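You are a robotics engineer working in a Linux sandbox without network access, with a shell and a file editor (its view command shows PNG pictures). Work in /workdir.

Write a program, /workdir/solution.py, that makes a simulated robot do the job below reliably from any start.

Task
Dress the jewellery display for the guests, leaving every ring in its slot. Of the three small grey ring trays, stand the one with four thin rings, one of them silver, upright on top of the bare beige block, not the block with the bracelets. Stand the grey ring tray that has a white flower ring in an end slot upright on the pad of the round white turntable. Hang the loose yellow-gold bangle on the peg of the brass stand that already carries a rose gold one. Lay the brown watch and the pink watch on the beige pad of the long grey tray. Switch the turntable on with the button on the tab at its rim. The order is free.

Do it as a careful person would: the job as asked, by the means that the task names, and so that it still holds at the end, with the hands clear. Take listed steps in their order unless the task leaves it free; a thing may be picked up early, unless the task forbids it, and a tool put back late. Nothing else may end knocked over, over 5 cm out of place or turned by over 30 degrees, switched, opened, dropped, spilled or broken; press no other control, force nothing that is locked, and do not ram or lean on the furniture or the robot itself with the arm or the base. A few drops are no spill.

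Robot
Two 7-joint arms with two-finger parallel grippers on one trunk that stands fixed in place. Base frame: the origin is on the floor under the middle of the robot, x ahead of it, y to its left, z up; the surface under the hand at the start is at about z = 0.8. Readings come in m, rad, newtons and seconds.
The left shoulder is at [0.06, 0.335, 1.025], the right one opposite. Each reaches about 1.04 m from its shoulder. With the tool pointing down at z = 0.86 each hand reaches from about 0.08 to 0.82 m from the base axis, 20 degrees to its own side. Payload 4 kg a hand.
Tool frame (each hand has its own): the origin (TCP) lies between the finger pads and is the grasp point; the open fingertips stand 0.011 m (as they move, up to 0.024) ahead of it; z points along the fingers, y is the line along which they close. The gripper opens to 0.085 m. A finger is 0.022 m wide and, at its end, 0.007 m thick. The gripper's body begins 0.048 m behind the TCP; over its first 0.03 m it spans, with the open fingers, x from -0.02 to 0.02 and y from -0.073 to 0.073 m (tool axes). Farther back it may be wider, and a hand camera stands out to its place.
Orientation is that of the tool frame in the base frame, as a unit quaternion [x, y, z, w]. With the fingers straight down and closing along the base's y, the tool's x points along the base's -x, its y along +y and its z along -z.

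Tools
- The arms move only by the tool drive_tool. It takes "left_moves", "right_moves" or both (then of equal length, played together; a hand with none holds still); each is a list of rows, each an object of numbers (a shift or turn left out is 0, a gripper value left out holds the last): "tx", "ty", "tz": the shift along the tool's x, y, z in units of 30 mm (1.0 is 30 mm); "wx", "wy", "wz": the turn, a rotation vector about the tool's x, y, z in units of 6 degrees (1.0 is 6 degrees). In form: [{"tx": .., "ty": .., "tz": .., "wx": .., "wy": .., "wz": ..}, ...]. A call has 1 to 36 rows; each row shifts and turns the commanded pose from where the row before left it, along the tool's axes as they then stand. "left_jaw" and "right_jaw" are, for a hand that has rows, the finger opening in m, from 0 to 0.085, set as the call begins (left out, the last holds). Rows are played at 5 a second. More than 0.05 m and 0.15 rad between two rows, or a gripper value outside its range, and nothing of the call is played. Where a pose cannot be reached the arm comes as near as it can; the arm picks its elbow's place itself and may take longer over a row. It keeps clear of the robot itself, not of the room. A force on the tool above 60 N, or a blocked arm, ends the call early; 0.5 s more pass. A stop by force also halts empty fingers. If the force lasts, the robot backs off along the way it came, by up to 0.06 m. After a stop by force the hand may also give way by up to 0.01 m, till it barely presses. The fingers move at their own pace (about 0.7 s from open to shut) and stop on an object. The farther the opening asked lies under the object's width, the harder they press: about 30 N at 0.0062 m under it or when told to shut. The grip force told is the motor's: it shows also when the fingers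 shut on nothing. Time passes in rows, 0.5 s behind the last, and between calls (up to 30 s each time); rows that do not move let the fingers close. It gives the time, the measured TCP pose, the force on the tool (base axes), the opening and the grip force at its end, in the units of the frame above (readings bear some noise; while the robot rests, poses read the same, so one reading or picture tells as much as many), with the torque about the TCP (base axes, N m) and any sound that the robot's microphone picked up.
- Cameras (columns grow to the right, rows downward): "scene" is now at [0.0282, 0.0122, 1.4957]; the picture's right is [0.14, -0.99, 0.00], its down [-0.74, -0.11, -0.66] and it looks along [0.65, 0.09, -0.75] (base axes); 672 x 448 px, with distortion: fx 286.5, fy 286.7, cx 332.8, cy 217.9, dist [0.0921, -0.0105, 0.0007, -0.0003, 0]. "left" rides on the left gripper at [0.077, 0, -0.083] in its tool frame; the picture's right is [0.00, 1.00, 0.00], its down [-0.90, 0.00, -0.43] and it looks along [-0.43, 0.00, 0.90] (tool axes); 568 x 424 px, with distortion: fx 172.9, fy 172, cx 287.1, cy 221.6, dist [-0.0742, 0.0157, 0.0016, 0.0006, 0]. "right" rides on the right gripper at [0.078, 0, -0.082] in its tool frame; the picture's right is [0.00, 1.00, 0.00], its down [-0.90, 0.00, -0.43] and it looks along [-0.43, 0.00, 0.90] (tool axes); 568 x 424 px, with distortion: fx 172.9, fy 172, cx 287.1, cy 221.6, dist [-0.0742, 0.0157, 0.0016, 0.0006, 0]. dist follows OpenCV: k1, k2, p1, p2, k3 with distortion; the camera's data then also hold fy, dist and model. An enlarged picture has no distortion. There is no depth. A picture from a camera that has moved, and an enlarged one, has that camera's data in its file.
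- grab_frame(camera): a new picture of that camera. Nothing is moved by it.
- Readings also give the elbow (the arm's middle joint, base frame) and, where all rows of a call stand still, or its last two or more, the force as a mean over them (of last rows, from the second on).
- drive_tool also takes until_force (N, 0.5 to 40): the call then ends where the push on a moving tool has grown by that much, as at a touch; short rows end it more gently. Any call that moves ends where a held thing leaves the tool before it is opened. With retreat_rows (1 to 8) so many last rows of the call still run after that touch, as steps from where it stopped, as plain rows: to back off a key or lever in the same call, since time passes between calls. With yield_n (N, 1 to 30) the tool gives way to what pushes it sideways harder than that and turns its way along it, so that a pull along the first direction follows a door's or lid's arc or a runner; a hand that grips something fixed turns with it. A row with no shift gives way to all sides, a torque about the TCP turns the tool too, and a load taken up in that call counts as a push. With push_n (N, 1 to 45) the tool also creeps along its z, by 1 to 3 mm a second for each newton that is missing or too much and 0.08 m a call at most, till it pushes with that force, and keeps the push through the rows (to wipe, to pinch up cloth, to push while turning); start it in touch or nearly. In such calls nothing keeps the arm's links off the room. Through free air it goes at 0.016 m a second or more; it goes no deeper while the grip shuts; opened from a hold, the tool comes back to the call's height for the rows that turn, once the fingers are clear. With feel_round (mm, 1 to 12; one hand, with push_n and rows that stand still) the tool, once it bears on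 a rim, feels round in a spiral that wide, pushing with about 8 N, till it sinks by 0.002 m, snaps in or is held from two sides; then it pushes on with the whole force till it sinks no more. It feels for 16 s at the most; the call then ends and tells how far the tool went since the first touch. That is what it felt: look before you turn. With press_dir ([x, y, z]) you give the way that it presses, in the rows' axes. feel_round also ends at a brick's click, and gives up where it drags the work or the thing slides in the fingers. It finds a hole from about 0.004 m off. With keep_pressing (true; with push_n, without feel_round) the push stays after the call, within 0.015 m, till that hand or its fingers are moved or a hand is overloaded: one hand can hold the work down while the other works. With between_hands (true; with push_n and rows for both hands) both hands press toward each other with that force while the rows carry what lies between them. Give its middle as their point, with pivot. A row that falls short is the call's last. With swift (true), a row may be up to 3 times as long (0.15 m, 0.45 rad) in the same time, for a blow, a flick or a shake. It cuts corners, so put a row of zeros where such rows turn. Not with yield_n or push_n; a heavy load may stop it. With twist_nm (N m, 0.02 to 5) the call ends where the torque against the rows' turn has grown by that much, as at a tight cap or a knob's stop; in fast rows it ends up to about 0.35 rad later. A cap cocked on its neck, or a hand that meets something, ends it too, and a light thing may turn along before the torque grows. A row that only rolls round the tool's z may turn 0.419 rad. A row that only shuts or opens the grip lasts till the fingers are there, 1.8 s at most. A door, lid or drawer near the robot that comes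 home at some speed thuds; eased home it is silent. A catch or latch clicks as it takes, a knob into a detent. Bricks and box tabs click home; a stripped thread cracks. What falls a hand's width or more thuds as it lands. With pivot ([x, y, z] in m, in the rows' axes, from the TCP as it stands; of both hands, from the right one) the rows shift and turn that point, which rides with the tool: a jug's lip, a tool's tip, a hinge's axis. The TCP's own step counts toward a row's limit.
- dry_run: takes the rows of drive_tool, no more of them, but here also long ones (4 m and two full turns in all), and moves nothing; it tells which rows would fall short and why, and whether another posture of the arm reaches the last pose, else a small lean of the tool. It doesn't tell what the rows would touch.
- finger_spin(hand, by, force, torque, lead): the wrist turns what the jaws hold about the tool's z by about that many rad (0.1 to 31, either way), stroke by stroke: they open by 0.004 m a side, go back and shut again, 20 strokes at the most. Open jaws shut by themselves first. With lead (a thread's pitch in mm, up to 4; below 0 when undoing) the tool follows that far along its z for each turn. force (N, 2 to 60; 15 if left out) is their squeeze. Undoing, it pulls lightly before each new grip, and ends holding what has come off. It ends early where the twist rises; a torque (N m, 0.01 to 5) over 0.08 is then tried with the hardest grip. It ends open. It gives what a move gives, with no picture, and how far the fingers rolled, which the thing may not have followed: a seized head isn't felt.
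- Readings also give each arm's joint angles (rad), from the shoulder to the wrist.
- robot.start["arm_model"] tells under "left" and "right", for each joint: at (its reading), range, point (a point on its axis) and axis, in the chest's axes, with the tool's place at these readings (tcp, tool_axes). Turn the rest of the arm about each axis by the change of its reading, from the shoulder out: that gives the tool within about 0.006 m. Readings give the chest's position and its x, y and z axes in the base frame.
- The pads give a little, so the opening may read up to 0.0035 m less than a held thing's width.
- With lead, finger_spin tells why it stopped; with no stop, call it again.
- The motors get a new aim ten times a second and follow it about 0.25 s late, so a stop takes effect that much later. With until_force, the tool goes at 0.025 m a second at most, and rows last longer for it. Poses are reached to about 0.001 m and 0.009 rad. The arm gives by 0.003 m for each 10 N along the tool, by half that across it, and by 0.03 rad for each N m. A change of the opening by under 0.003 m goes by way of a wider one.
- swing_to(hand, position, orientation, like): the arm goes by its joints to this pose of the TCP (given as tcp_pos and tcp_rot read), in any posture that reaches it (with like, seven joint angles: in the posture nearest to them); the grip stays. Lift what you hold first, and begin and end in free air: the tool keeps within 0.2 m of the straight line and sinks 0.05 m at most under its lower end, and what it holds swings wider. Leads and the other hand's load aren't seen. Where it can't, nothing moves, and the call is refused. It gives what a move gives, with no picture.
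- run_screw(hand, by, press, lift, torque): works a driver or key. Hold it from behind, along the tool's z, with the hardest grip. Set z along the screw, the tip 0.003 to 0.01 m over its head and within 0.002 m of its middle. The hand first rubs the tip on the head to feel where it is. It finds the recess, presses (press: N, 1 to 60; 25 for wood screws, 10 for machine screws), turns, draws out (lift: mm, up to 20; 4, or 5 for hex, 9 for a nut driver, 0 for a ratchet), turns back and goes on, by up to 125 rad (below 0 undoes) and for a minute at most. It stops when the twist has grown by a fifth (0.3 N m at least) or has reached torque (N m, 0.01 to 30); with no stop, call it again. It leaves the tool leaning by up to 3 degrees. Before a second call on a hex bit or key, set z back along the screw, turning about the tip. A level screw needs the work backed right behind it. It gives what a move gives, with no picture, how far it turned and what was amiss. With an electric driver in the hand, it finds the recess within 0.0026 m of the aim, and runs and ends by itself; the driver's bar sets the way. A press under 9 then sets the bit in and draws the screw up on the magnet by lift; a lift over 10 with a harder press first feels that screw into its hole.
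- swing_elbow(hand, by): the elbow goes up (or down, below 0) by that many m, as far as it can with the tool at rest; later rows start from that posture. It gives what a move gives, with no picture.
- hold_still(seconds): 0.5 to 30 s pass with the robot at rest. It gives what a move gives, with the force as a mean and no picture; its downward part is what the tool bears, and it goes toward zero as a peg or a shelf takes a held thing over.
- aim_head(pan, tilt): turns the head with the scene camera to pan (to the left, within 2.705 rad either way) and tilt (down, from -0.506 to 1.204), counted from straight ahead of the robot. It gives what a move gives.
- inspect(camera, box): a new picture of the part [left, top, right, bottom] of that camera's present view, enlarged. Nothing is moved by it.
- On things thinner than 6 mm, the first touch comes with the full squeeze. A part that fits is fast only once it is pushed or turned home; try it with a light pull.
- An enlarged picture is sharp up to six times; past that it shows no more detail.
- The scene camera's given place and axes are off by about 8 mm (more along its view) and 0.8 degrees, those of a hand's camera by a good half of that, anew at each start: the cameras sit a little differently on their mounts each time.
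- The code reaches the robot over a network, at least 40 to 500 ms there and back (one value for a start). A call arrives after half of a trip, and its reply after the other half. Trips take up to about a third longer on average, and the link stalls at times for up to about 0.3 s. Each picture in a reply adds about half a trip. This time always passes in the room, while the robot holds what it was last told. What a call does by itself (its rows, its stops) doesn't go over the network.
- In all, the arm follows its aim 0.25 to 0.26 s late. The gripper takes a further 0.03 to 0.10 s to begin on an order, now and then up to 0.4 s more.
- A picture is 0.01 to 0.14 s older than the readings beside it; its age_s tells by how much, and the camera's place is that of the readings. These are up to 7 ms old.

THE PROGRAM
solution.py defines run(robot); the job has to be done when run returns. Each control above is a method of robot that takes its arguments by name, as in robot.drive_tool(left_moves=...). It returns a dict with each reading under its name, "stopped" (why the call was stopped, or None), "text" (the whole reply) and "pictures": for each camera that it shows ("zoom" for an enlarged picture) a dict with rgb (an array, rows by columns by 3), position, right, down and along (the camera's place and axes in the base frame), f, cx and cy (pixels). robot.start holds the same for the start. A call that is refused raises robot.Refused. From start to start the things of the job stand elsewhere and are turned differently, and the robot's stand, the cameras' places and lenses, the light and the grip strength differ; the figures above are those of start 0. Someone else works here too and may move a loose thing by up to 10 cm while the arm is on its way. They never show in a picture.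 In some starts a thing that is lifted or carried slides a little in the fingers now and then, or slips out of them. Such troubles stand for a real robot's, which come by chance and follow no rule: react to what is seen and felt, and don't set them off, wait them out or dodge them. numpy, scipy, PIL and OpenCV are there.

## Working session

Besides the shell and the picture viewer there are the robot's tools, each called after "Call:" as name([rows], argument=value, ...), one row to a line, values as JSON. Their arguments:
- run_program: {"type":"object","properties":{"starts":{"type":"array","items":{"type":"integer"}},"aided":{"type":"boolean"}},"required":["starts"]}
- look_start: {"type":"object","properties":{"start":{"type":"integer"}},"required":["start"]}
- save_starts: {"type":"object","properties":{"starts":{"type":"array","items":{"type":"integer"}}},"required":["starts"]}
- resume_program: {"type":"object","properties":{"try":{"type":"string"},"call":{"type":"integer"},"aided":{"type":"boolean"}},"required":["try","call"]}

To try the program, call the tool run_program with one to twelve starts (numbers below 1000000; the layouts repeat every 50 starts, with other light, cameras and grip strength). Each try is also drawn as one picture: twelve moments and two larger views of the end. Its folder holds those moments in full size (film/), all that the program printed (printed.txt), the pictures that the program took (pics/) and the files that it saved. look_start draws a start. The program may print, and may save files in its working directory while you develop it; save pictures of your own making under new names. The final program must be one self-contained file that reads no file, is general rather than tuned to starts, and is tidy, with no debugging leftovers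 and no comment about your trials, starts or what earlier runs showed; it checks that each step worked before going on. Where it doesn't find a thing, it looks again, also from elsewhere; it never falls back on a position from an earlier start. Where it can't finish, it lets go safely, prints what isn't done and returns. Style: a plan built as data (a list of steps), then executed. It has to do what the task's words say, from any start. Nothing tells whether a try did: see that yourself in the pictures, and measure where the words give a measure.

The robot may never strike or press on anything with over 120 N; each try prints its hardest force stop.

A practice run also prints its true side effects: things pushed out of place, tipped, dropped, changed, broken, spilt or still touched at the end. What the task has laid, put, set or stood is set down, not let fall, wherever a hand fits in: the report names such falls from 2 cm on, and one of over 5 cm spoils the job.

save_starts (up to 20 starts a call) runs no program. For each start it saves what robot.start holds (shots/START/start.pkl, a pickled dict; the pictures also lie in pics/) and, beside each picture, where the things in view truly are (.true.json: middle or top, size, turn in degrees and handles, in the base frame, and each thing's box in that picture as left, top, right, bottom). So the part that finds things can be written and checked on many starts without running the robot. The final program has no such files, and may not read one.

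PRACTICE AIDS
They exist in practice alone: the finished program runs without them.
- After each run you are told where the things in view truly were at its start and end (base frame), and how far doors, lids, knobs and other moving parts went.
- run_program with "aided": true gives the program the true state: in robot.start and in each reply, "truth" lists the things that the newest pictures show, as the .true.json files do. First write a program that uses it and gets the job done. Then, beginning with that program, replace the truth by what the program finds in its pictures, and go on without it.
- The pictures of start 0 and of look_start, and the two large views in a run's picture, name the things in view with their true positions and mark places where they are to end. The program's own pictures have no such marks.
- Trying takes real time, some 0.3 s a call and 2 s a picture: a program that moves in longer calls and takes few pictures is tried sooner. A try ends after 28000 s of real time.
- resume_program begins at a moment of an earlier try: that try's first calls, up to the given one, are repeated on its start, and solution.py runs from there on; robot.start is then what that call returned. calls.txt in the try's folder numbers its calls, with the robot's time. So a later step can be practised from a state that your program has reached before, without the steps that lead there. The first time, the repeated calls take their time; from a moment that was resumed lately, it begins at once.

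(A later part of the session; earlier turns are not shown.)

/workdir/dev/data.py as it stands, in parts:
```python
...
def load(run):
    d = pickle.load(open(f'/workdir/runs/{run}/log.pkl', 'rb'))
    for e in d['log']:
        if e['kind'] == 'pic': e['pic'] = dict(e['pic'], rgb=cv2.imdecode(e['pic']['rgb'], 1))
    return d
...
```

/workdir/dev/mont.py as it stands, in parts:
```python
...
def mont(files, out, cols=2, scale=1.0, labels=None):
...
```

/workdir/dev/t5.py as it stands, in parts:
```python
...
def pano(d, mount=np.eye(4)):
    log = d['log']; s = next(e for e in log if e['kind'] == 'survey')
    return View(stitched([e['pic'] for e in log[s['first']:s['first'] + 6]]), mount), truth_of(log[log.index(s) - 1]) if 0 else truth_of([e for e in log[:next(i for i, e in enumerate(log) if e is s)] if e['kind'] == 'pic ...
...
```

```bash
cd /workdir && cat src/f_view.py src/g_edges.py
```

```text
# ---------------------------------------------------------------------------------- pictures

def picked(image, pixels):
    """An image's values at pixels given as a list or a grid."""
    grid = np.atleast_3d(pixels.T).T if pixels.ndim < 3 else pixels
    values = cv2.remap(image, grid.astype(np.float32), None, cv2.INTER_LINEAR, borderMode=cv2.BORDER_REPLICATE)
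    return values.reshape(*pixels.shape[:-1], -1)


def slopes_of(image, seen):
    """The slopes along the columns and the rows, and the slope below which there is only grain."""
    right, down = (cv2.Scharr(image, -1, *order, scale=1 / 32) for order in ((1, 0), (0, 1)))
    steepness = np.sqrt((right[::3, ::3] ** 2 + down[::3, ::3] ** 2).sum(-1))
    return right, down, 0.004 + 1.5 * float(np.median(steepness[seen[::3, ::3]]))


class View:
    """A picture and its camera; the mount corrects the camera's pose as it was told."""

    def __init__(self, picture, mount):
        self.rgb = picture["rgb"]
        self.size = np.array(self.rgb.shape[1::-1])
        self.focal = np.array([picture["f"], picture.get("fy", picture["f"])])
        self.centre = np.array([picture["cx"], picture["cy"]])
        self.distortion = picture.get("dist", np.zeros(5))
        axes = np.array([picture["right"], picture["down"], picture["along"]]).T
        self.told = posed(picture["position"], Rotation.from_matrix(axes))
        self.mount = mount

    @property
    def pose(self):
        return self.told @ self.mount

    def pixels(self, points, pose=None):
        """Where points appear; far outside the picture if they lie behind or beside the camera."""
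        local = carried(inverse(self.pose if pose is None else pose), points)
        depth = np.maximum(local[..., 2], 1e-3)
        x, y = np.clip(local[..., 0] / depth, -3, 3), np.clip(local[..., 1] / depth, -3, 3)
        k1, k2, p1, p2, k3 = self.distortion
        square = np.minimum(x * x + y * y, 5.0)
        radial = 1 + square * (k1 + square * (k2 + square * k3))
        bent = np.stack([x * radial + 2 * p1 * x * y + p2 * (square + 2 * x * x),
                         y * radial + 2 * p2 * x * y + p1 * (square + 2 * y * y)], -1)
        return np.where(local[..., 2:] > 1e-3, bent * self.focal + self.centre, -1e4)

    def covers(self, pixels, border=2):
        return ((pixels >= border) & (pixels <= self.size - 1 - border)).all(-1)

    def tones(self):
        """Brightness, red against green and blue against green, as logarithms: light only shifts them."""
        mix = np.array([[0.3, 0.5, 0.2], [2, -2, 0], [0, -2, 2]], np.float32)
        return cv2.GaussianBlur(np.log(self.rgb + np.float32(16)) @ mix.T, (0, 0), 0.8)

    def slopes(self):
        return slopes_of(self.tones, self.rgb.any(-1))

    def sample(self, points):
        return picked(self.tones, self.pixels(points))


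def stitched(pictures):
    """One picture from enlarged pictures that a camera took from one pose."""
    focal = float(np.median([picture["f"] for picture in pictures]))
    corners = np.concatenate([(np.array([(0, 0), picture["rgb"].shape[1::-1]]) - (picture["cx"], picture["cy"]))
                              * focal / picture["f"] for picture in pictures])
    centre, size = -corners.min(0), np.ptp(corners, axis=0).astype(int).tolist()
    total, weight = 0, 1e-6
    for picture in pictures:
        scale = focal / picture["f"]
        warp = np.column_stack([scale * np.eye(2), centre - scale * np.array([picture["cx"], picture["cy"]])])
        inside = ndimage.distance_transform_cdt(np.pad(np.ones(picture["rgb"].shape[:2]), 1))[1:-1, 1:-1] - 1
        share = cv2.warpAffine(np.minimum(inside, 20).astype(np.float32), warp, size)[..., None]
        total = total + share * cv2.warpAffine(picture["rgb"], warp, size, flags=cv2.INTER_CUBIC, borderMode=cv2.BORDER_REPLICATE)
        weight = weight + share
    return dict(pictures[0], rgb=np.rint(total / weight).astype(np.uint8), f=focal, cx=centre[0], cy=centre[1])


def unhidden(eye, points, screens, margin=0.0015):
    """Which points no screen hides from the eye; a screen is a pose and the solids in its frame."""
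    free = np.ones(len(points), bool)
    for pose, solids in screens:
        local_eye, local = carried(inverse(pose), eye[None])[0], carried(inverse(pose), points)
        for solid in solids:
            free &= ~solid.hides(local_eye, local, margin)
    return free


class Cameras:
    """Takes pictures, and knows what a hand's camera would see from a pose."""

    def __init__(self, robot, arms):
        self.robot, self.arms = robot, {arm.hand: arm for arm in arms}
        self.mounts = {name: np.eye(4) for name in robot.start["pictures"]}
        self.wide = {name: View(picture, np.eye(4)) for name, picture in robot.start["pictures"].items()}
        self.on_tool = {arm.hand: inverse(arm.tool) @ self.wide[arm.hand].told for arm in arms}

    def pose(self, camera, tool=None):
        if camera == "scene":
            return self.wide[camera].told @ self.mounts[camera]
        return (self.arms[camera].tool if tool is None else tool) @ self.on_tool[camera] @ self.mounts[camera]

    def take(self, camera):
        self.wide[camera] = View(self.robot.grab_frame(camera=camera)["pictures"][camera], self.mounts[camera])
        return self.wide[camera]

    def zoom(self, camera, points):
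        """An enlarged picture that holds the points, as far as the camera's view does."""
        wide = self.wide[camera]
        pixels = np.clip(wide.pixels(points, self.pose(camera)), 0, wide.size)
        half = wide.size / 2 * np.clip((np.ptp(pixels, axis=0) / wide.size).max(), 1 / 6, 0.9)
        middle = np.clip((pixels.min(0) + pixels.max(0)) / 2, half, wide.size - half)
        box = [int(edge) for edge in (*(middle - half), *(middle + half))]
        return View(self.robot.inspect(camera=camera, box=box)["pictures"]["zoom"], self.mounts[camera])

    def in_sight(self, camera, tool, points, screens):
        pose = self.pose(camera, tool)
        wide = self.wide[camera]
        return wide.covers(wide.pixels(points, pose), 30) & unhidden(pose[:3, 3], points, screens)


# ------------------------------------------------------------- edge models and their fitting

def edge(corners, facing=(0, 0, 0), radius=0.0, spacing=0.004):
    """Points along a line of corners. A row holds a point, the line's direction, the way that
    must face the camera (zero: any) and, for a round rod, how far to the side its outline lies."""
    corners = np.array(corners, float)
    rows = []
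    for a, b in zip(corners, corners[1:]):
        count = max(1, round(np.linalg.norm(b - a) / spacing))
        rows += [[*(a + (b - a) * (i + 0.5) / count), *unit(b - a), *facing, side]
                 for i in range(count) for side in {radius, -radius}]
    return np.array(rows)


def rectangle(length, width, z, x=0.0, spacing=0.004):
    signs = ((1, 1), (-1, 1), (-1, -1), (1, -1), (1, 1))
    return edge([(x + a * length / 2, b * width / 2, z) for a, b in signs], spacing=spacing)


def loop(radii, z, radius=0.0, side=False):
    """An oval; with side, it is the foot of a wall that hides its far half."""
    corners = oval(np.broadcast_to(radii, 2), z, round(np.mean(radii) * 1500))
    rows = edge([*corners, corners[0]], radius=radius, spacing=1)
    rows[:, 6:8] = side * unit(rows[:, :2])
    return rows


def walls(length, width, top, spacing=0.006):
    """The feet and the upright edges of a box's four walls."""
    corners = np.array([(1, 1), (-1, 1), (-1, -1), (1, -1), (1, 1)]) * (length / 2, width / 2)
    return np.concatenate([edge([(*a, top), (*a, 0), (*b, 0), (*b, top)], (*unit(a + b), 0), spacing=spacing)
                           for a, b in zip(corners, corners[1:])])


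Model = namedtuple("Model", "outline edges period turns")


def model(outline, rest=(), period=180, turns=(0,)):
    """The level outline is searched for at every yaw up to its period; all edges are then fitted,
    beginning from each of the further turns."""
    return Model(np.concatenate(outline), np.concatenate([*outline, *rest]), period, turns)


def box_model(length, width, top, period=180):
    return model([rectangle(length, width, top)], [walls(length, width, top)], period)


SLOTS = np.array([-1.5, -0.5, 0.5, 1.5]) * 0.0213
ALL_ROUND = range(0, 360, 15)
MODELS = {
    "ring tray": model([rectangle(0.098, 0.045, 0.021)] + [rectangle(0.0108, 0.025, 0.021, x) for x in SLOTS],
                       [walls(0.098, 0.045, 0.021)]),
    "watch": model([loop(0.0196, 0.008), loop(0.0168, 0.0104)]
                   + [edge([(end * 0.022, side * 0.0096, 0.006), (end * 0.1, side * 0.0083, 0.003)])
                      for end in (1, -1) for side in (1, -1)]),
    "gold bangle": model([loop((0.031, 0.026), 0.003, 0.0015)]),
    "bare block": box_model(0.075, 0.075, 0.052, 90),
    "bracelet block": box_model(0.1, 0.097, 0.052),
    "plinth": box_model(0.13, 0.092, 0.015),
    "long tray": model([rectangle(0.246, 0.116, 0.031, spacing=0.008)]
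                       + [edge([(end * 0.122, 0.061, 0.033), (end * 0.14, 0.061, 0.033), (end * 0.14, -0.061, 0.033),
                                (end * 0.122, -0.061, 0.033)], spacing=0.008) for end in (1, -1)],
                       [walls(0.28, 0.122, 0.033, 0.012)]),
    "turntable": model([loop(0.0667, 0.033), loop(0.0622, 0.034)],
                       [loop(0.0665, 0.002, side=True),
                        edge([(0.07, 0.015, 0.015), (0.091, 0.015, 0.015), (0.091, -0.015, 0.015), (0.07, -0.015, 0.015)], (1, 0, 0.5), spacing=0.002)],
                       1, ALL_ROUND),
    "brass stand": model([loop(0.05, 0.008)],
                         [loop(0.05, 0.0, side=True), edge([(POST, 0, 0.012), (POST, 0, 0.15)], radius=0.005, spacing=0.006),
                          edge([(POST + 0.006, 0, PEG_HEIGHT), (PEG_TIP, 0, PEG_HEIGHT)], radius=PEG_RADIUS)],
                         1, ALL_ROUND),
}


def in_picture(view, pose, edges, screens):
    """The edge points that the view shows: in the thing's frame, as pixels, and their normals in the picture."""
    eye = carried(inverse(pose), view.pose[None, :3, 3])[0]
    edges = edges[(edges[:, 6:9] * unit(eye - edges[:, :3])).sum(1) >= 0]
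    points = edges[:, :3] + unit(np.cross(edges[:, 3:6], edges[:, :3] - eye)) * edges[:, 9:]
    pixels = view.pixels(carried(pose, points))
    ahead = unit(view.pixels(carried(pose, points + 0.0005 * edges[:, 3:6])) - pixels)
    seen = view.covers(pixels, 3) & unhidden(view.pose[:3, 3], carried(pose, points), screens)
    return points[seen], pixels[seen], ahead[seen] @ [[0, 1], [-1, 0]]


def edginess(view, pixels, normals, reach):
    """Along each normal, in half pixels: from 0 to 1, how clearly an edge crosses it there."""
    grid = pixels[:, None] + normals[:, None] * np.arange(-2 * reach, 2 * reach + 1)[:, None] / 2
    right, down, grain = view.slopes
    right, down = picked(right, grid), picked(down, grid)
    x, y = normals.T.astype(np.float32)[..., None, None]
    across, along = np.linalg.norm(right * x + down * y, axis=-1), np.linalg.norm(right * y - down * x, axis=-1)
    peak = ndimage.maximum_filter1d(across, 7) + 1e-6
    return np.maximum(across - along, 0) / (peak + grain) * (across / peak) ** 2


def twisted(twist):
    return posed(twist[:3], Rotation.from_rotvec(twist[3:]))


def sliding(shift, degrees):
    """The freedoms of a thing that stands on something level."""
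    return np.diag([shift, shift, 0, 0, 0, math.radians(degrees)])[[0, 1, 5]]


Fit = namedtuple("Fit", "score count pose")


def fit(views, edges, pose, freedoms, rounds=3):
    """Moves the pose until the edges lie on those of the views, each given with its screens.

    The freedoms are the largest twists to try, in the thing's frame. The score tells by how much
    more the pictures show edges under the model's than beside them.
    """
    notches = np.linspace(-1, 1, round(2200 ** (1 / len(freedoms))) // 2 * 2 + 1, dtype=np.float32)
    trials = np.stack(np.meshgrid(*[notches] * len(freedoms)), -1).reshape(-1, len(freedoms))
    gains = []
    for _ in range(rounds):
        totals, gains = -0.02 * (trials ** 2).sum(1), []
        for view, screens in views:
            points, pixels, normals = in_picture(view, pose, edges, screens)
            if len(points) < 8:
                continue
            nudged = np.array([pose @ twisted(0.01 * twist) for twist in freedoms])
            rates = (100 * ((view.pixels(carried(nudged, points)) - pixels) * normals).sum(-1)).astype(np.float32)
            reach = int(min(np.abs(rates).sum(0).max(), 90)) + 9
            slack = np.linalg.norm(rates, axis=0).mean() * (notches[1] - notches[0])
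            profiles = edginess(view, pixels, normals, reach)
            profiles = ndimage.gaussian_filter1d(ndimage.maximum_filter1d(profiles, 1 + 2 * int(0.7 * slack)), 0.6 + 0.5 * slack)
            columns = np.clip(2 * (trials @ rates + reach) + 0.5, 0, 4 * reach).astype(np.int32)
            values = profiles.ravel()[columns + np.arange(len(points), dtype=np.int32) * profiles.shape[1]]
            totals = totals + values.sum(1)
            gains.append(values - profiles.mean(1))
        if not gains:
            return Fit(0.0, 0, pose)
        best = totals.argmax()
        pose = pose @ twisted(trials[best] @ freedoms)
        freedoms = freedoms * 1.7 * (notches[1] - notches[0])
    gains = np.concatenate([gain[best] for gain in gains])
    return Fit(float(gains.mean()), len(gains), pose)


def level_grid(low, high, z, step):
    x, y = np.meshgrid(*(np.arange(a, b + step, step) for a, b in zip(low, high)))
    return np.stack([x, y, np.full_like(x, z)], -1)


def search(view, screens, shape, low, high, floor, count, step=0.002):
    """The likeliest poses of a thing that stands at this height with its middle between two corners."""
    size = math.ceil(np.linalg.norm(shape.outline[:, :2], axis=1).max() / step) + 3
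    grid = level_grid(np.subtract(low, size * step), np.add(high, size * step), floor + np.median(shape.outline[:, 2]), step)
    pixels = view.pixels(grid.reshape(-1, 3)).reshape(*grid.shape[:2], 2)
    coarse = grid[::3, ::3]
    free = unhidden(view.pose[:3, 3], coarse.reshape(-1, 3), screens, 0.003).reshape(coarse.shape[:2])
    seen = ndimage.binary_erosion(view.covers(pixels) & free.repeat(3, 0).repeat(3, 1)[:len(grid), :grid.shape[1]])
    if seen.sum() < 100:
        return []
    footprint = np.median(np.linalg.norm(np.diff(pixels, axis=1, append=0), axis=-1)[seen])
    right, down, grain = slopes_of(picked(cv2.GaussianBlur(view.tones, (0, 0), 0.3 * footprint), pixels), seen)
    field = np.dstack([(right ** 2 - down ** 2).sum(-1), (2 * right * down).sum(-1)])
    field *= (seen / ((right ** 2 + down ** 2).sum(-1) + (1.5 * grain) ** 2))[..., None]
    best = np.full(np.subtract(seen.shape, 2 * size), -1, np.float32)
    yaws = np.zeros_like(best)
    for yaw in np.linspace(0, shape.period, math.ceil(math.radians(shape.period) * size / 2.5), endpoint=False):
        turn = turned("z", yaw)[:2, :2]
        ways = shape.outline[:, 3:5] @ turn.T
        cells = np.rint((shape.outline[:, :2] @ turn.T + ways @ [[0, 1], [-1, 0]] * shape.outline[:, 9:]) / step).astype(int) + size
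        stencil = np.zeros((2 * size + 1, 2 * size + 1, 2), np.float32)
        np.add.at(stencil, (cells[:, 1], cells[:, 0]), -np.stack([ways[:, 0] ** 2 - ways[:, 1] ** 2, 2 * ways[:, 0] * ways[:, 1]], 1))
        match = cv2.matchTemplate(field, cv2.GaussianBlur(stencil, (0, 0), 0.6), cv2.TM_CCORR) / len(cells)
        yaws[match > best] = yaw
        best = np.maximum(best, match)
    rows, columns = np.nonzero((best == ndimage.maximum_filter(best, 9)) & (best > 0.05))
    order = np.argsort(-best[rows, columns])[:count]
    return [(best[r, c], shifted(*grid[r + size, c + size, :2], floor) @ turned("z", yaws[r, c]))
            for r, c in zip(rows[order], columns[order])]
```

```bash
cd /workdir && cat src/k_job.py dev/stub.py dev/truth.py dev/log.py dev/build.sh
```

```text
# ----------------------------------------------------------------------------------- the job

Load = namedtuple("Load", "thing grip")


def hand_screens(tool, gap, load=None):
    screens = [(tool, gripper_solids(gap))]
    if load and load.thing != "gold bangle":
        screens.append((tool @ inverse(load.grip.held), SOLIDS[kind_of(load.thing)]))
    return screens


class Job:
    """Carries out the steps of the plan, looking before and after each."""

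    def __init__(self, robot):
        self.robot = robot
        self.readings = dict(robot.start)
        self.arms = [Arm(robot, self.readings, hand) for hand in SIDE]
        self.cameras = Cameras(robot, self.arms)
        self.places = {}
        self.planner = Planner(self.places)
        self.eyes = Eyes(self.cameras, self.places)
        self.loads = {}

    # ---- moving about

    def route(self, arm, goal):
        load = self.loads.get(arm)
        carry = (load.thing, load.grip.held) if load else ()
        path = self.planner.route(arm, arm.tool, goal, arm.gap, *carry)
        return path if path is not None and arm.rehearse(path) else None

    def travel(self, arm, goals):
        """Goes to the first of the goals that has a clear route."""
        for other in self.arms:
            if other is not arm:
                self.park(other)
        for goal in goals:
            path = self.route(arm, goal)
            if path is not None:
                if not arm.follow(path) or apart(arm.tool, goal) > 0.01:
                    if arm in self.loads:
                        self.look_in_hand(arm)
                    raise Trouble(f"the {arm.hand} arm was stopped on its way")
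                return
        raise Trouble(f"the {arm.hand} arm has no clear route")

    def park(self, arm):
        """Takes the hand to its side, out of the head camera's view of the table."""
        rest = shifted(0.33, 0.58 * arm.side, 1.13) @ turned("z", 180) @ DOWN
        if apart(arm.tool, rest) < 0.02:
            return
        path = self.route(arm, rest)
        if path is None or not arm.follow(path):
            arm.escape(rest)

    def vantages(self, arm, near, name):
        """Tool poses about this one from which the hand's camera sees most of the thing."""
        points = carried(self.places[name], skin_of(name))
        level = turned("z", math.degrees(tilt_and_yaw(near)[1]))[:3, :3]
        scored = []
        for offset in itertools.product((0, 0.04, 0.08, -0.04), (0, 0.05, -0.05), (0.0, 0.02) if arm in self.loads else (0.02, 0.05, 0.09)):
            tool = shifted(*level @ offset) @ near
            if arm.reaches(tool):
                seen = self.cameras.in_sight(arm.hand, tool, points, hand_screens(tool, arm.gap, self.loads.get(arm)))
                scored.append((1.5 * np.linalg.norm(offset) - seen.mean(), len(scored), tool))
        return [tool for *_, tool in sorted(scored)[:12]]

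    # ---- looking

    def prepare(self):
        views = []
        for arm in self.arms:
            arm.follow(line(arm.tool, shifted(z=max(0, 1.07 - arm.tool[2, 3])) @ arm.tool), gap=OPEN)
            for x, y, yaw, lean in ((0.47, 0.26, 40, 0), (0.45, 0.3, 120, 25), (0.47, 0.36, 200, 25), (0.4, 0.38, 270, 0)):
                arm.follow(line(arm.tool, shifted(x, y * arm.side, 1.07) @ turned("z", yaw * arm.side) @ DOWN @ turned("y", lean)))
                views.append((arm.hand, self.cameras.take(arm.hand), hand_screens(arm.tool, arm.gap)))
            self.park(arm)
        self.readings.update(self.robot.aim_head(pan=0.0, tilt=0.92))
        self.cameras.take("scene")
        self.eyes.calibrate(views)
        self.survey()

    def survey(self):
        for arm in self.arms:
            self.park(arm)
        self.eyes.survey()

    def look_at(self, arm, name):
        """Finds a thing from close by. Tells whether it is still about where it was last seen."""
        before = self.places[name]
        if not self.eyes.find(arm.hand, name, hand_screens(arm.tool, arm.gap, self.loads.get(arm))):
            raise Trouble(f"the {name} is not where it was last seen")
        points = skin_of(name)
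        return np.abs(carried(before, points) - carried(self.places[name], points)).max() < 0.012

    def look_in_hand(self, arm):
        """Checks that the load is still held, and notes how it sits in the fingers."""
        thing, grip = self.loads[arm]
        if arm.gap < grip.width - 0.005:
            del self.loads[arm]
            raise Trouble(f"the {thing} has slipped out of the fingers")
        pose = self.eyes.find_held(arm.hand, thing, arm.tool @ inverse(grip.held), hand_screens(arm.tool, arm.gap))
        if pose is not None:
            self.loads[arm] = Load(thing, grip._replace(held=inverse(pose) @ arm.tool))

    # ---- carrying

    def choose(self, step, arm=None):
        """The easiest way to do the step, with this arm's load if one is given."""
        arms, grips = ([arm], [self.loads[arm].grip]) if arm else (self.arms, grips_for(kind_of(step.thing)))
        for choice in self.planner.choices(step, arms, grips, holding=bool(arm)):
            return choice
        raise Trouble(f"no way in reach to {step.action} the {step.thing}")

    def pick_up(self, step):
        thing = step.thing
        for _ in range(4):
            arm, grip, _ = self.choose(step)
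            self.travel(arm, self.vantages(arm, backed_off(self.places[thing] @ grip.tool), thing))
            if self.look_at(arm, thing) and self.planner.grip_fits(thing, grip):
                break
        else:
            raise Trouble(f"the {thing} does not keep its place")
        tool = self.places[thing] @ grip.tool
        arm.set_gap(grip.opening)
        self.approach(arm, backed_off(tool))
        if not self.look_at(arm, thing):
            raise Trouble(f"the {thing} has been moved")
        if not (arm.feel_to(shifted(z=0.004) @ tool) and arm.settle(tool)):
            raise Trouble(f"the fingers touched something at the {thing}")
        arm.set_gap(grip.width - 0.009)
        if not -0.004 < arm.gap - grip.width < 0.005:
            raise Trouble(f"the fingers did not close on the {thing}")
        self.loads[arm] = Load(thing, grip)
        arm.move(shifted(z=0.03) @ arm.tool, 0.006)
        self.look_in_hand(arm)
        return arm

    def approach(self, arm, goal):
        """A short move straight to a pose close by, or by a route if something is in the way."""
        path = line(arm.tool, goal, 0.015, 0.1)
        load = self.loads.get(arm)
        skin = hand_skin(round(arm.gap, 3))
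        if load:
            skin = np.concatenate([skin, carried(inverse(load.grip.held), skin_of(load.thing))])
        if not (arm.can_follow(path) and len(path) < 14
                and clearance(carried(path, skin), self.places, [load.thing] if load else []) > 0.005):
            self.travel(arm, [goal])
        elif not arm.follow(path):
            raise Trouble(f"the {arm.hand} arm was stopped on its way")

    def put_down(self, step, arm):
        for _ in range(4):
            _, grip, way = self.choose(step, arm)
            self.travel(arm, self.vantages(arm, way.poses[0] @ grip.held, step.target))
            self.look_in_hand(arm)
            if self.look_at(arm, step.target):
                break
        else:
            raise Trouble(f"the {step.target} does not keep its place")
        _, grip, way = self.choose(step, arm)
        self.approach(arm, way.poses[0] @ grip.held)
        self.look_in_hand(arm)
        _, grip, way = self.choose(step, arm)
        first, second, last = way.poses @ grip.held
        self.approach(arm, first)
        if not arm.feel_to(second):
            raise Trouble(f"the {step.thing} touched something before the {step.target}")
        arm.settle(last)
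        self.let_go(arm)

    def let_go(self, arm):
        thing, grip = self.loads.pop(arm)
        self.places[thing] = arm.tool @ inverse(grip.held)
        arm.set_gap(arm.gap + 0.008)
        arm.move(backed_off(arm.tool), 0.006)
        arm.set_gap(OPEN)

    def transfer(self, step):
        arm = self.pick_up(step)
        self.put_down(step, arm)
        self.travel(arm, self.vantages(arm, arm.tool, step.thing))
        self.eyes.find(arm.hand, step.thing, hand_screens(arm.tool, arm.gap))

    def switch_on(self, step):
        def over_button(flip):
            return (self.places[step.thing] @ shifted(*BUTTON) @ shifted(0.004, 0, fingertip(0))
                    @ turned("z", 90 + flip) @ DOWN)

        arm, flip = min(itertools.product(self.arms, (0, 180)), key=lambda pair: awkwardness(pair[0], over_button(pair[1])))
        self.travel(arm, self.vantages(arm, shifted(z=0.06) @ over_button(flip), step.thing))
        self.look_at(arm, step.thing)
        arm.set_gap(0)
        self.approach(arm, shifted(z=0.05) @ over_button(flip))
        arm.feel_to(shifted(z=0.005) @ over_button(flip))
        arm.feel_to(shifted(z=-0.008) @ over_button(flip), 0.0007, 5.0)
        arm.move(shifted(z=0.06) @ arm.tool, 0.008)
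        arm.set_gap(OPEN)

    def carry_out(self, step):
        if step.action == "switch on":
            self.switch_on(step)
        else:
            self.transfer(step)


def run(robot):
    job = Job(robot)
    job.prepare()
    p = job.places['third ring tray']; arm = job.arms[0 if p[1, 3] > 0 else 1]
    try:
        job.travel(arm, [shifted(*p[:2, 3], 0.9) @ turned('z', 90 - 90 * arm.side + 180 * 0) @ shifted(-d) @ DOWN @ turned('y', lean) for d, lean in ((0, 0), (0.03, -15), (0.08, -30))]); job.eyes.find(arm.hand, 'third ring tray', [])
    except Trouble as e: print('third', e)
    for step in PLAN:
        for attempt in range(3):
            try:
                job.carry_out(step)
                break
            except Trouble as trouble:
                print(trouble, job.readings['time'])
                for arm in job.arms:
                    if arm in job.loads:
                        return
                    if arm.gap < 0.08 and arm.tool[2, 3] > 0.88: arm.set_gap(OPEN)
                    if arm.gap < 0.08:
                        arm.set_gap(arm.gap + 0.004 if arm.gap > 0.055 else 0.056)
                        arm.move(backed_off(arm.tool), 0.006)
                        arm.set_gap(OPEN)
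                job.survey()
    job.survey()


class Eyes:
    def __init__(s, cameras, places): s.cameras, s.places = cameras, places
    def calibrate(s, views): pass
    def true(s): return truth_places(list(TRUTH.values()))
    def survey(s):
        pics = []
        for x, y in itertools.product(((0.17, 0.6), (0.58, 1.15)), ((0.64, 0.17), (0.23, -0.23), (-0.17, -0.64))):
            s.cameras.zoom('scene', np.array([[a, b, 0.8] for a in x for b in y]))
            p = dict(LOG[-1]['pic']); p['rgb'] = cv2.imdecode(p['rgb'], 1); pics.append(p)
        s.places.update(s.true())
        if not hasattr(s, 'sorted'):
            s.sorted = True
            v = View(stitched(pics), np.eye(4)); got = []
            for sc, p in search(v, [], MODELS['ring tray'], (0.35, -0.3), (0.89, 0.35), TABLE, 12):
                if all(apart(p, q) > 0.05 for q in got) and len(got) < 3: got.append(p); s.cameras.zoom('scene', p[None, :3, 3] + [0, 0, 0.02])
            s.places.update(s.true())
            if 'third ring tray' not in s.places:
                off = np.mean([min((s.places[n][:3, 3] - p[:3, 3] for p in got), key=np.linalg.norm) for n in ('thin ring tray', 'flower ring tray')], 0)
                p = max(got, key=lambda p: min(apart(p, s.places[n]) for n in ('thin ring tray', 'flower ring tray')))
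                s.places['third ring tray'] = shifted(*off) @ p
            print('missing', [n for n in ('brass stand', 'plinth', 'bracelet block', 'third ring tray', 'green ring tray', 'pink ring tray') if n not in s.places])
    def around(s, name, pose, m):
        p = carried(pose, skin_of(name)); return np.concatenate([p + d for d in m * np.array([[1, 1, 0], [1, -1, 0], [-1, 1, 0], [-1, -1, 0]])])
    def find(s, hand, name, screens):
        s.cameras.zoom(hand, s.around(name, s.places[name], 0.03))
        if name not in s.true(): return True
        t = s.true()[name]
        if apart(t, s.places[name]) > 0.02: s.cameras.take(hand); t = s.true()[name]
        if apart(t, s.places[name]) > 0.004: print('  find', name, np.round(t[:3, 3], 3), 'off', np.round(t[:3, 3] - s.places[name][:3, 3], 4), [v.get('tilt') for k, v in TRUTH.items() if name in truth_places([v])])
        if t[2, 3] < 0.9: s.places[name] = t
        return True
    def find_held(s, hand, name, pose, screens):
        s.cameras.zoom(hand, s.around(name, pose, 0.008))
        v = [v for k, v in TRUTH.items() if name in truth_places([v])][0]
        c = carried(pose, np.array([[0, 0, {'ring tray': 0.0105, 'watch': 0.005, 'gold bangle': 0.003}[kind_of(name)]]]))[0]
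        d = np.array(v['centre']) - c
        if np.linalg.norm(d) > 0.002 or abs(v['tilt'] - math.degrees(math.acos(min(1, pose[2, 2])))) > 3: print('  held', name, 'off', np.round(d, 4), 'tilt', v['tilt'], 'want', round(math.degrees(math.acos(min(1, pose[2, 2])))), 'dyaw', round(wrapped(v['yaw'] - heading(pose), 90)))
        return shifted(*d) @ pose


def truth_places(things):
    P = {}
    names = {'knot ring tray': 'thin ring tray', 'shell ring tray': 'flower ring tray', 'wreath ring tray': 'third ring tray',
             'green ring tray': 'green ring tray', 'pink ring tray': 'pink ring tray', 'brown watch': 'brown watch', 'pink watch': 'pink watch',
             'gold bangle': 'gold bangle', 'small block top': 'bare block', 'turntable pad': 'turntable', 'bangle stand peg': 'brass stand',
             'watch tray pad': 'long tray', 'bracelet display block': 'bracelet block', 'grey bangle plinth': 'plinth'}
    T = {t['name']: t for t in things}
    for n, t in T.items():
        if n not in names: continue
        c = t.get('centre') or t['top']; yaw = t['yaw']; m = names[n]
        if 'ring tray' in m: P[m] = shifted(c[0], c[1], c[2] - 0.0105) @ turned('z', yaw + 90)
        elif 'watch' in m: P[m] = shifted(c[0], c[1], c[2] - 0.005) @ turned('z', yaw)
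        elif m == 'gold bangle': P[m] = shifted(c[0], c[1], c[2] - 0.003) @ turned('z', yaw)
        elif m == 'turntable':
            if 'turntable switch' in T:
                s = T['turntable switch']['centre']; yaw = math.degrees(math.atan2(s[1] - c[1], s[0] - c[0])) + 90
            P[m] = shifted(c[0], c[1], c[2] - 0.034) @ turned('z', yaw - 90)
        elif m == 'brass stand': P[m] = shifted(c[0], c[1], c[2] - 0.152) @ turned('z', yaw - 90) @ shifted(-0.018)
        elif m == 'long tray': P[m] = shifted(c[0], c[1], c[2] - 0.031) @ turned('z', yaw)
        elif m == 'bare block': P[m] = shifted(c[0], c[1], c[2] - 0.052) @ turned('z', yaw - 2.5)
        else: P[m] = shifted(c[0], c[1], 0.801) @ turned('z', yaw)
    return P


# ===== dev logging =====
import pickle, time as _time
LOG = []; TRUTH = {}; _T0 = _time.time()
class Spy:
    def __init__(s, r):
        s._r = r; s.start = r.start; s.Refused = r.Refused; s.last = dict(r.start); s.see(r.start); s.pic = None
    def see(s, rep):
        for t in rep.get('truth') or []:
            o = TRUTH.get(t['name'])
            if o and rep.get('pictures') and s.last.get('time') is not None:
                a, b = (np.array(x.get('centre') or x.get('top')) for x in (o, t))
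                if np.linalg.norm(a - b) > 0.004 and abs(a[2] - b[2]) < 0.003 and a[2] < 0.86 and 'ring' != t['name'][-4:] and 'chain' not in t['name']: print('   TRUTH moved', t['name'], a, b, 't', s.last['time'])
            TRUTH[t['name']] = t
    def __getattr__(s, name):
        def call(**k):
            rep = getattr(s._r, name)(**k)
            if 'time' in rep: s.last.update({a: b for a, b in rep.items() if a not in ('pictures', 'truth')})
            if rep.get('pictures'):
                s.see(rep); p = dict(next(iter(rep['pictures'].values())))
                p['rgb'] = cv2.imencode('.png', p['rgb'])[1]
                LOG.append(dict(kind='pic', camera=k.get('camera'), pic=p, truth=rep.get('truth'), all=dict(TRUTH), state={a: b for a, b in s.last.items() if 'tcp' in a or 'gap' in a or a == 'time'}))
            if name == 'drive_tool' and rep['stopped'] and not ('as much as' in rep['stopped'] and k.get('until_force') != 3):
                h = 'left' if 'left_moves' in k else 'right'
                print('   stop', h, rep['time'], rep[h + '_tcp_pos'], rep[h + '_force'], rep[h + '_finger_gap'], rep['stopped'][:110])
            if name == 'dry_run' and 'fall short' in rep['text']: print('   dry', rep['text'][:200])
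            if name == 'swing_to': print('   swing', rep['stopped'])
            return rep
        return call
def _wrap(cls, name, say):
    f = getattr(cls, name)
    def g(self, *a, **k):
        n = len(LOG); r = f(self, *a, **k); say(self, r, n, *a, **k); return r
    setattr(cls, name, g)
def _inc(t): return round(math.degrees(math.acos(min(1, -t[2, 2]))))
_last = [None]
def _choice(self, c, n, step, arm=None):
    t = c.way.poses[-1] @ c.grip.held; key = (step, c.arm.hand, round(c.grip.cost), round(c.way.cost))
    if 0: print(f"choose {step.thing} {c.arm.hand} g{c.grip.cost:.0f} w{c.way.cost:.0f} picklean {_inc(c.grip.tool)} putlean {_inc(t)} t {self.readings['time']} real {_time.time()-_T0:.0f}")
    _last[0] = key
_wrap(Job, 'choose', _choice)
#_wrap(Job, 'pick_up', lambda self, arm, n, step: print('  picked', arm.gap, arm.read('grasp_force'), 'q', arm.read('joint angles'), 'model', np.round(arm.posture(arm.tool), 2)))
for _n in ('find', 'find_held', 'survey', 'calibrate'):
    def _note(self, r, n, *a, _n=_n, **k):
        LOG.append(dict(kind=_n, first=n, args=[x for x in a if isinstance(x, (str, np.ndarray))], result=r, places=dict(self.places), mounts=dict(self.cameras.mounts)))
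    _wrap(Eyes, _n, _note)
_run = run
def run(robot):
    try: _run(Spy(robot))
    finally:
        pickle.dump(dict(log=LOG, start={k: v for k, v in robot.start.items()}), open('log.pkl', 'wb')); print('real', round(_time.time() - _T0))
#!/bin/bash
# usage: build.sh [aided|log]   (no arg: the clean program)
cd /workdir
case "$1" in
 aided) cat src/[a-g]_*.py dev/truth.py dev/stub.py src/k_*.py dev/log.py $2 > solution.py;;
 log) cat src/[a-z]_*.py dev/truth.py dev/log.py $2 > solution.py;;
 *) cat src/[a-z]_*.py > solution.py;;
esac
python3 -m py_compile solution.py && wc -l solution.py
```

```bash
cd /workdir && cat dev/data.py dev/vt.py dev/truemount.py dev/rect.py dev/t5.py dev/mont.py; ls runs shots view | head -120; nproc; free -g
```

```text
"""Loads the sources and the logs for offline work."""
import glob, pickle, sys, os
sys.path.insert(0, '/workdir/dev')
def source(pattern='[a-j]'):
    G = {}
    for f in sorted(glob.glob(f'/workdir/src/{pattern}_*.py')) + ['/workdir/dev/truth.py']:
        exec(compile(open(f).read(), f, 'exec'), G)
    return G
import cv2, numpy as np
def load(run):
    d = pickle.load(open(f'/workdir/runs/{run}/log.pkl', 'rb'))
    for e in d['log']:
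        if e['kind'] == 'pic': e['pic'] = dict(e['pic'], rgb=cv2.imdecode(e['pic']['rgb'], 1))
    return d
def runs(): return sorted(p.split('/')[-2] for p in glob.glob('/workdir/runs/*/log.pkl'))
"""Helpers for offline vision tests."""
from data import *
from mont import mont
G = source(); globals().update({k: v for k, v in G.items() if not k.startswith('__')})
def tool_of(e, hand): return posed(e['state'][hand + '_tcp_pos'], Rotation.from_quat(e['state'][hand + '_tcp_rot']))
def screens_of(e):
    h = e['camera']
    return [] if h == 'scene' else [(tool_of(e, h), gripper_solids(e['state'][h + '_finger_gap']))]
def truth_of(e, fresh=False): return truth_places(list(e['truth']) if fresh else list(e['all'].values()))
def draw(view, items, scale=1, crop=None):
    im = cv2.resize(view.rgb[..., ::-1].copy(), None, fx=scale, fy=scale, interpolation=cv2.INTER_CUBIC)
    allp = []
    for pose, edges, screens, col in items:
        _, px, n = in_picture(view, pose, edges, screens)
        for p in (px + 0.5) * scale - 0.5:
            cv2.circle(im, tuple(int(round(16 * v)) for v in p), 10, col, -1, cv2.LINE_AA, 4); allp.append(p)
    if crop and allp:
        a = np.maximum(np.min(allp, 0) - crop, 0).astype(int); b = (np.max(allp, 0) + crop).astype(int)
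        im = im[a[1]:b[1], a[0]:b[0]]
    return im
def fitbox(im, w, h):
    s = min(w / im.shape[1], h / im.shape[0]); return cv2.resize(im, None, fx=s, fy=s, interpolation=cv2.INTER_AREA if s < 1 else cv2.INTER_CUBIC)
"""Estimates the true mounts from the true places; saves runs/X/mounts.pkl."""
from vt import *
import time
def pictures(d):
    """(camera, view, screens, {name: true pose}) for the still things"""
    log = d['log']; first = next(i for i, e in enumerate(log) if e['kind'] == 'survey')
    P0 = truth_of(log[first - 1]); out = []
    for e in log[:first]:
        if e['kind'] == 'pic' and not (e['camera'] == 'scene' and 'dist' in e['pic']):
            out.append((e['camera'], View(e['pic'], np.eye(4)), screens_of(e), P0))
    for e in log[first:]:
        if e['kind'] == 'find' and log[e['first']]['kind'] == 'pic':
            p = log[e['first']]; n = e['args'][1]; t = truth_of(p, True).get(n)
            if t is not None and t[2, 3] < 0.9 and n != 'long tray': out.append((p['camera'], View(p['pic'], np.eye(4)), screens_of(p), {n: t}))
    return out
def estimate(run):
    pics = pictures(load(run)); out = {}
    for cam in ('left', 'right', 'scene'):
        m = np.zeros(6)
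        for it, span in enumerate((0.02, 0.004)):
            obs = []
            for c, v, s, P in pics:
                if c != cam: continue
                v.mount = twisted(m)
                for n, p in P.items():
                    M = MODELS[kind_of(n)]
                    if not v.covers(v.pixels(p[None, :3, 3]), 10)[0]: continue
                    f = fit([(v, s)], M.edges, p, sliding(span, 3), 3 - it)
                    if f.count > 0.5 * len(M.edges) and f.score > 0.1:
                        z = M.outline[:, 2].mean()
                        obs.append((v, v.pixels(carried(f.pose, np.array([[0, 0, z]])))[0], carried(p, np.array([[0, 0, z]])), n, f.score))
            def res(x):
                T = twisted(x)
                return np.concatenate([(v.pixels(p, v.told @ T)[0] - px) * np.linalg.norm(p[0] - v.told[:3, 3]) / v.focal[0] * 1000 / (1 if v.focal[0] < 180 else 0.5) for v, px, p, *_ in obs] + [x[:3] / 0.01, x[3:] / 0.02])
            m = optimize.least_squares(res, m, loss='cauchy', f_scale=1, x_scale=0.001).x
        r = np.linalg.norm(res(m)[:-6].reshape(-1, 2), axis=1)
        print(run, cam, len(obs), 'mm', np.round(m[:3] * 1000, 1), 'deg', np.round(np.degrees(m[3:]), 2), 'res med %.2f 90%% %.2f' % (np.median(r), np.percentile(r, 90)))
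        out[cam] = twisted(m)
    pickle.dump(out, open(f'/workdir/runs/{run}/mounts.pkl', 'wb'))
if __name__ == '__main__':
    for r in sys.argv[1:] or runs():
        t = time.time(); estimate(r); print(time.time() - t)
from vt import *
def rect(view, pose, z, hx, hy, step, grid=0.01):
    xs = np.arange(-hx, hx + step / 2, step); ys = np.arange(hy, -hy - step / 2, -step)
    X, Y = np.meshgrid(xs, ys); pts = np.stack([X, Y, np.full_like(X, z)], -1)
    im = picked(view.rgb, view.pixels(carried(pose, pts.reshape(-1, 3))).reshape(*X.shape, 2))[..., ::-1].copy()
    if grid:
        for x in np.arange(-int(hx / grid), int(hx / grid) + 1) * grid:
            for y in np.arange(-int(hy / grid), int(hy / grid) + 1) * grid:
                cv2.circle(im, (round((x + hx) / step), round((hy - y) / step)), 1, (255, 0, 0) if abs(x) > 1e-6 and abs(y) > 1e-6 else (0, 0, 255), -1)
    return im
def looks(run, kind):
    d = load(run); m = pickle.load(open(f'/workdir/runs/{run}/mounts.pkl', 'rb'))
    for e in d['log']:
        if e['kind'] == 'find' and kind in e['args'][1]:
            p = d['log'][e['first']]; n = e['args'][1]
            yield n, View(p['pic'], m[p['camera']]), truth_of(p)[n], screens_of(p)
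if __name__ == '__main__':
    R = ['005_start4', '006_start2', '006_start7', '006_start63']
    ims = []
    for r in R[:2]:
        for n, v, p, s in list(looks(r, 'ring tray'))[:3:2]:
            f = fit([(v, s)], MODELS['ring tray'].edges, p, sliding(0.004, 3)); print(n, f.score, np.round((inverse(p) @ f.pose)[:3, 3], 4))
            ims.append(rect(v, f.pose, 0.021, 0.056, 0.028, 0.00014))
    for r in R[:2]:
        for n, v, p, s in list(looks(r, 'watch'))[:3:2]:
            f = fit([(v, s)], MODELS['watch'].edges, p, sliding(0.004, 3)); print(n, f.score, np.round((inverse(p) @ f.pose)[:3, 3], 4))
            ims.append(np.vstack([rect(v, f.pose, 0.005, 0.13, 0.026, 0.000325), rect(v, f.pose, 0.0104, 0.065, 0.022, 0.0001625)[:240]]))
    mont(ims, '../view/a.png', 2, 1)
from vt import *
import time
def pano(d, mount=np.eye(4)):
    log = d['log']; s = next(e for e in log if e['kind'] == 'survey')
    return View(stitched([e['pic'] for e in log[s['first']:s['first'] + 6]]), mount), truth_of(log[log.index(s) - 1]) if 0 else truth_of([e for e in log[:next(i for i, e in enumerate(log) if e is s)] if e['kind'] == 'pic'][-1])
if __name__ == '__main__':
  for r in runs():
    d = load(r); v, P = pano(d)
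    cv2.imwrite(f'../view/pano_{r}.png', v.rgb[..., ::-1]); print(r, v.size)
    for k, M in MODELS.items():
        t = time.time(); c = search(v, [], M, (0.2, -0.62), (1.0, 0.55), TABLE, 7); t1 = time.time() - t
        out = []
        for sc, p in c:
            fs = [fit([(v, [])], M.edges, p @ turned('z', a), sliding(0.004, 8 if len(M.turns) > 1 else 4), 1) for a in M.turns]
            f = fit([(v, [])], M.edges, max(fs, key=lambda f: f.score).pose, sliding(0.004, 4), 2)
            hit = [n for n, q in P.items() if kind_of(n) == k and apart(q, f.pose) < 0.035]
            out.append('%s%.2f/%.2f' % ('*' if hit else ' ', sc, f.score))
        print('  %-15s %.1fs %.1fs' % (k, t1, time.time() - t - t1), ' '.join(out))
import sys, cv2, numpy as np
def mont(files, out, cols=2, scale=1.0, labels=None):
    ims=[cv2.imread(f) if isinstance(f,str) else f for f in files]
    ims=[cv2.resize(i,None,fx=scale,fy=scale,interpolation=cv2.INTER_CUBIC if scale>1 else cv2.INTER_AREA) for i in ims]
    h=max(i.shape[0] for i in ims); w=max(i.shape[1] for i in ims)
    rows=(len(ims)+cols-1)//cols
    M=np.zeros((rows*h,cols*w,3),np.uint8)
    for k,i in enumerate(ims):
        r,c=divmod(k,cols); M[r*h:r*h+i.shape[0],c*w:c*w+i.shape[1]]=i
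        if labels: cv2.putText(M,str(labels[k]),(c*w+5,r*h+18),0,0.6,(0,255,0),2)
    cv2.imwrite(out,M)
if __name__=='__main__':
    mont(sys.argv[4:],sys.argv[1],int(sys.argv[2]),float(sys.argv[3]))
runs:
002_start4
003_start4
004_start4
005_start0
005_start4
006_start1
006_start2
006_start63
006_start7
007_start1
007_start10
007_start11
007_start12
007_start14
007_start15
007_start16
007_start3
007_start5
007_start6
007_start8
007_start9

shots:
0
1
10
11
12
13
14
15
16
17
18
19
2
3
4
5
6
7
8
9

view:
a.png
b.png
m1.png
m2.png
pano_005_start4.png
pano_006_start1.png
pano_006_start2.png
pano_006_start63.png
pano_006_start7.png
2
               total        used        free      shared  buff/cache   available
Mem:               3           0           3           0           0           3
Swap:              0           0           0
```

View /workdir/start0/pics/000_scene.png

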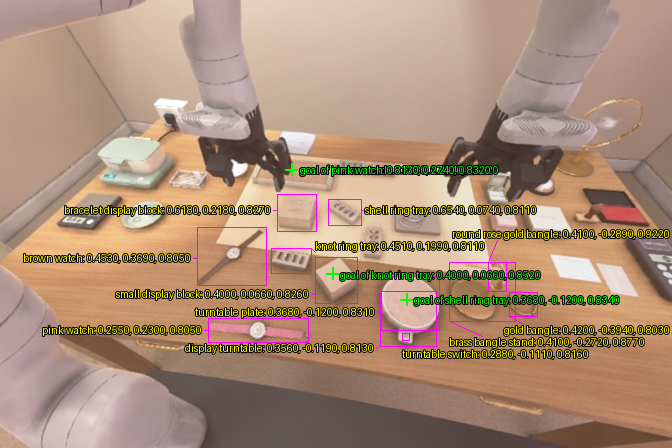

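```bash
cd /workdir/dev && export OMP_NUM_THREADS=1 OPENBLAS_NUM_THREADS=1 && cat > /tmp/a.py <<'E'
import sys; sys.path.insert(0,'/workdir/dev')
from t5 import *
d=load('007_start3'); v,P=pano(d); print(v.size, v.focal)
cv2.imwrite('/workdir/view/a.png', v.rgb[...,::-1])
ims=[e['pic']['rgb'][...,::-1] for e in d['log'][:8]]
mont(ims,'/workdir/view/b.png',4,0.8)
for i,e in enumerate(d['log']):
    print(i,e['kind'],e.get('camera'),e.get('args') and [a for a in e['args'] if isinstance(a,str)], e['pic']['rgb'].shape if e['kind']=='pic' else '', round(e['pic']['f']) if e['kind']=='pic' else '', e['state']['time'] if e['kind']=='pic' else '') if i<45 else None
E
python3 /tmp/a.py
```

```text
[2041  920] [975.2 975.2]
0 pic left None (424, 568, 3) 173 2.6
1 pic left None (424, 568, 3) 173 6.4
2 pic left None (424, 568, 3) 173 10.4
3 pic left None (424, 568, 3) 173 13.7
4 pic right None (424, 568, 3) 173 20.6
5 pic right None (424, 568, 3) 173 24.4
6 pic right None (424, 568, 3) 173 28.4
7 pic right None (424, 568, 3) 173 31.7
8 pic scene None (448, 672, 3) 259 37.2
9 calibrate None []   
10 pic scene None (448, 672, 3) 758 37.2
11 pic scene None (448, 672, 3) 848 37.2
12 pic scene None (448, 672, 3) 753 37.2
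13 pic scene None (448, 672, 3) 1102 37.2
14 pic scene None (448, 672, 3) 1224 37.2
15 pic scene None (448, 672, 3) 1112 37.2
16 pic scene None (448, 672, 3) 1562 37.2
17 pic scene None (448, 672, 3) 1561 37.2
18 pic scene None (448, 672, 3) 1560 37.2
19 survey None []   
20 pic right None (421, 568, 3) 480 47.0
21 find None ['right', 'third ring tray']   
22 pic left None (421, 568, 3) 291 58.1
23 find None ['left', 'brown watch']   
24 pic left None (421, 568, 3) 238 61.6
25 find None ['left', 'brown watch']   
26 pic left None (421, 568, 3) 227 70.6
27 find_held None ['left', 'brown watch']   
28 pic left None (421, 568, 3) 226 76.7
29 find_held None ['left', 'brown watch']   
30 pic left None (421, 568, 3) 202 76.7
31 find None ['left', 'long tray']   
32 pic left None (421, 568, 3) 226 79.0
33 find_held None ['left', 'brown watch']   
34 pic left None (421, 568, 3) 277 93.4
35 find None ['left', 'brown watch']   
36 pic left None (421, 568, 3) 227 99.5
37 find None ['left', 'pink watch']   
38 pic left None (421, 568, 3) 207 102.5
39 find None ['left', 'pink watch']   
40 pic left None (421, 568, 3) 198 110.6
41 find_held None ['left', 'pink watch']   
42 pic left None (421, 568, 3) 205 119.2
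43 find_held None ['left', 'pink watch']   
44 pic left None (421, 568, 3) 198 119.2
```

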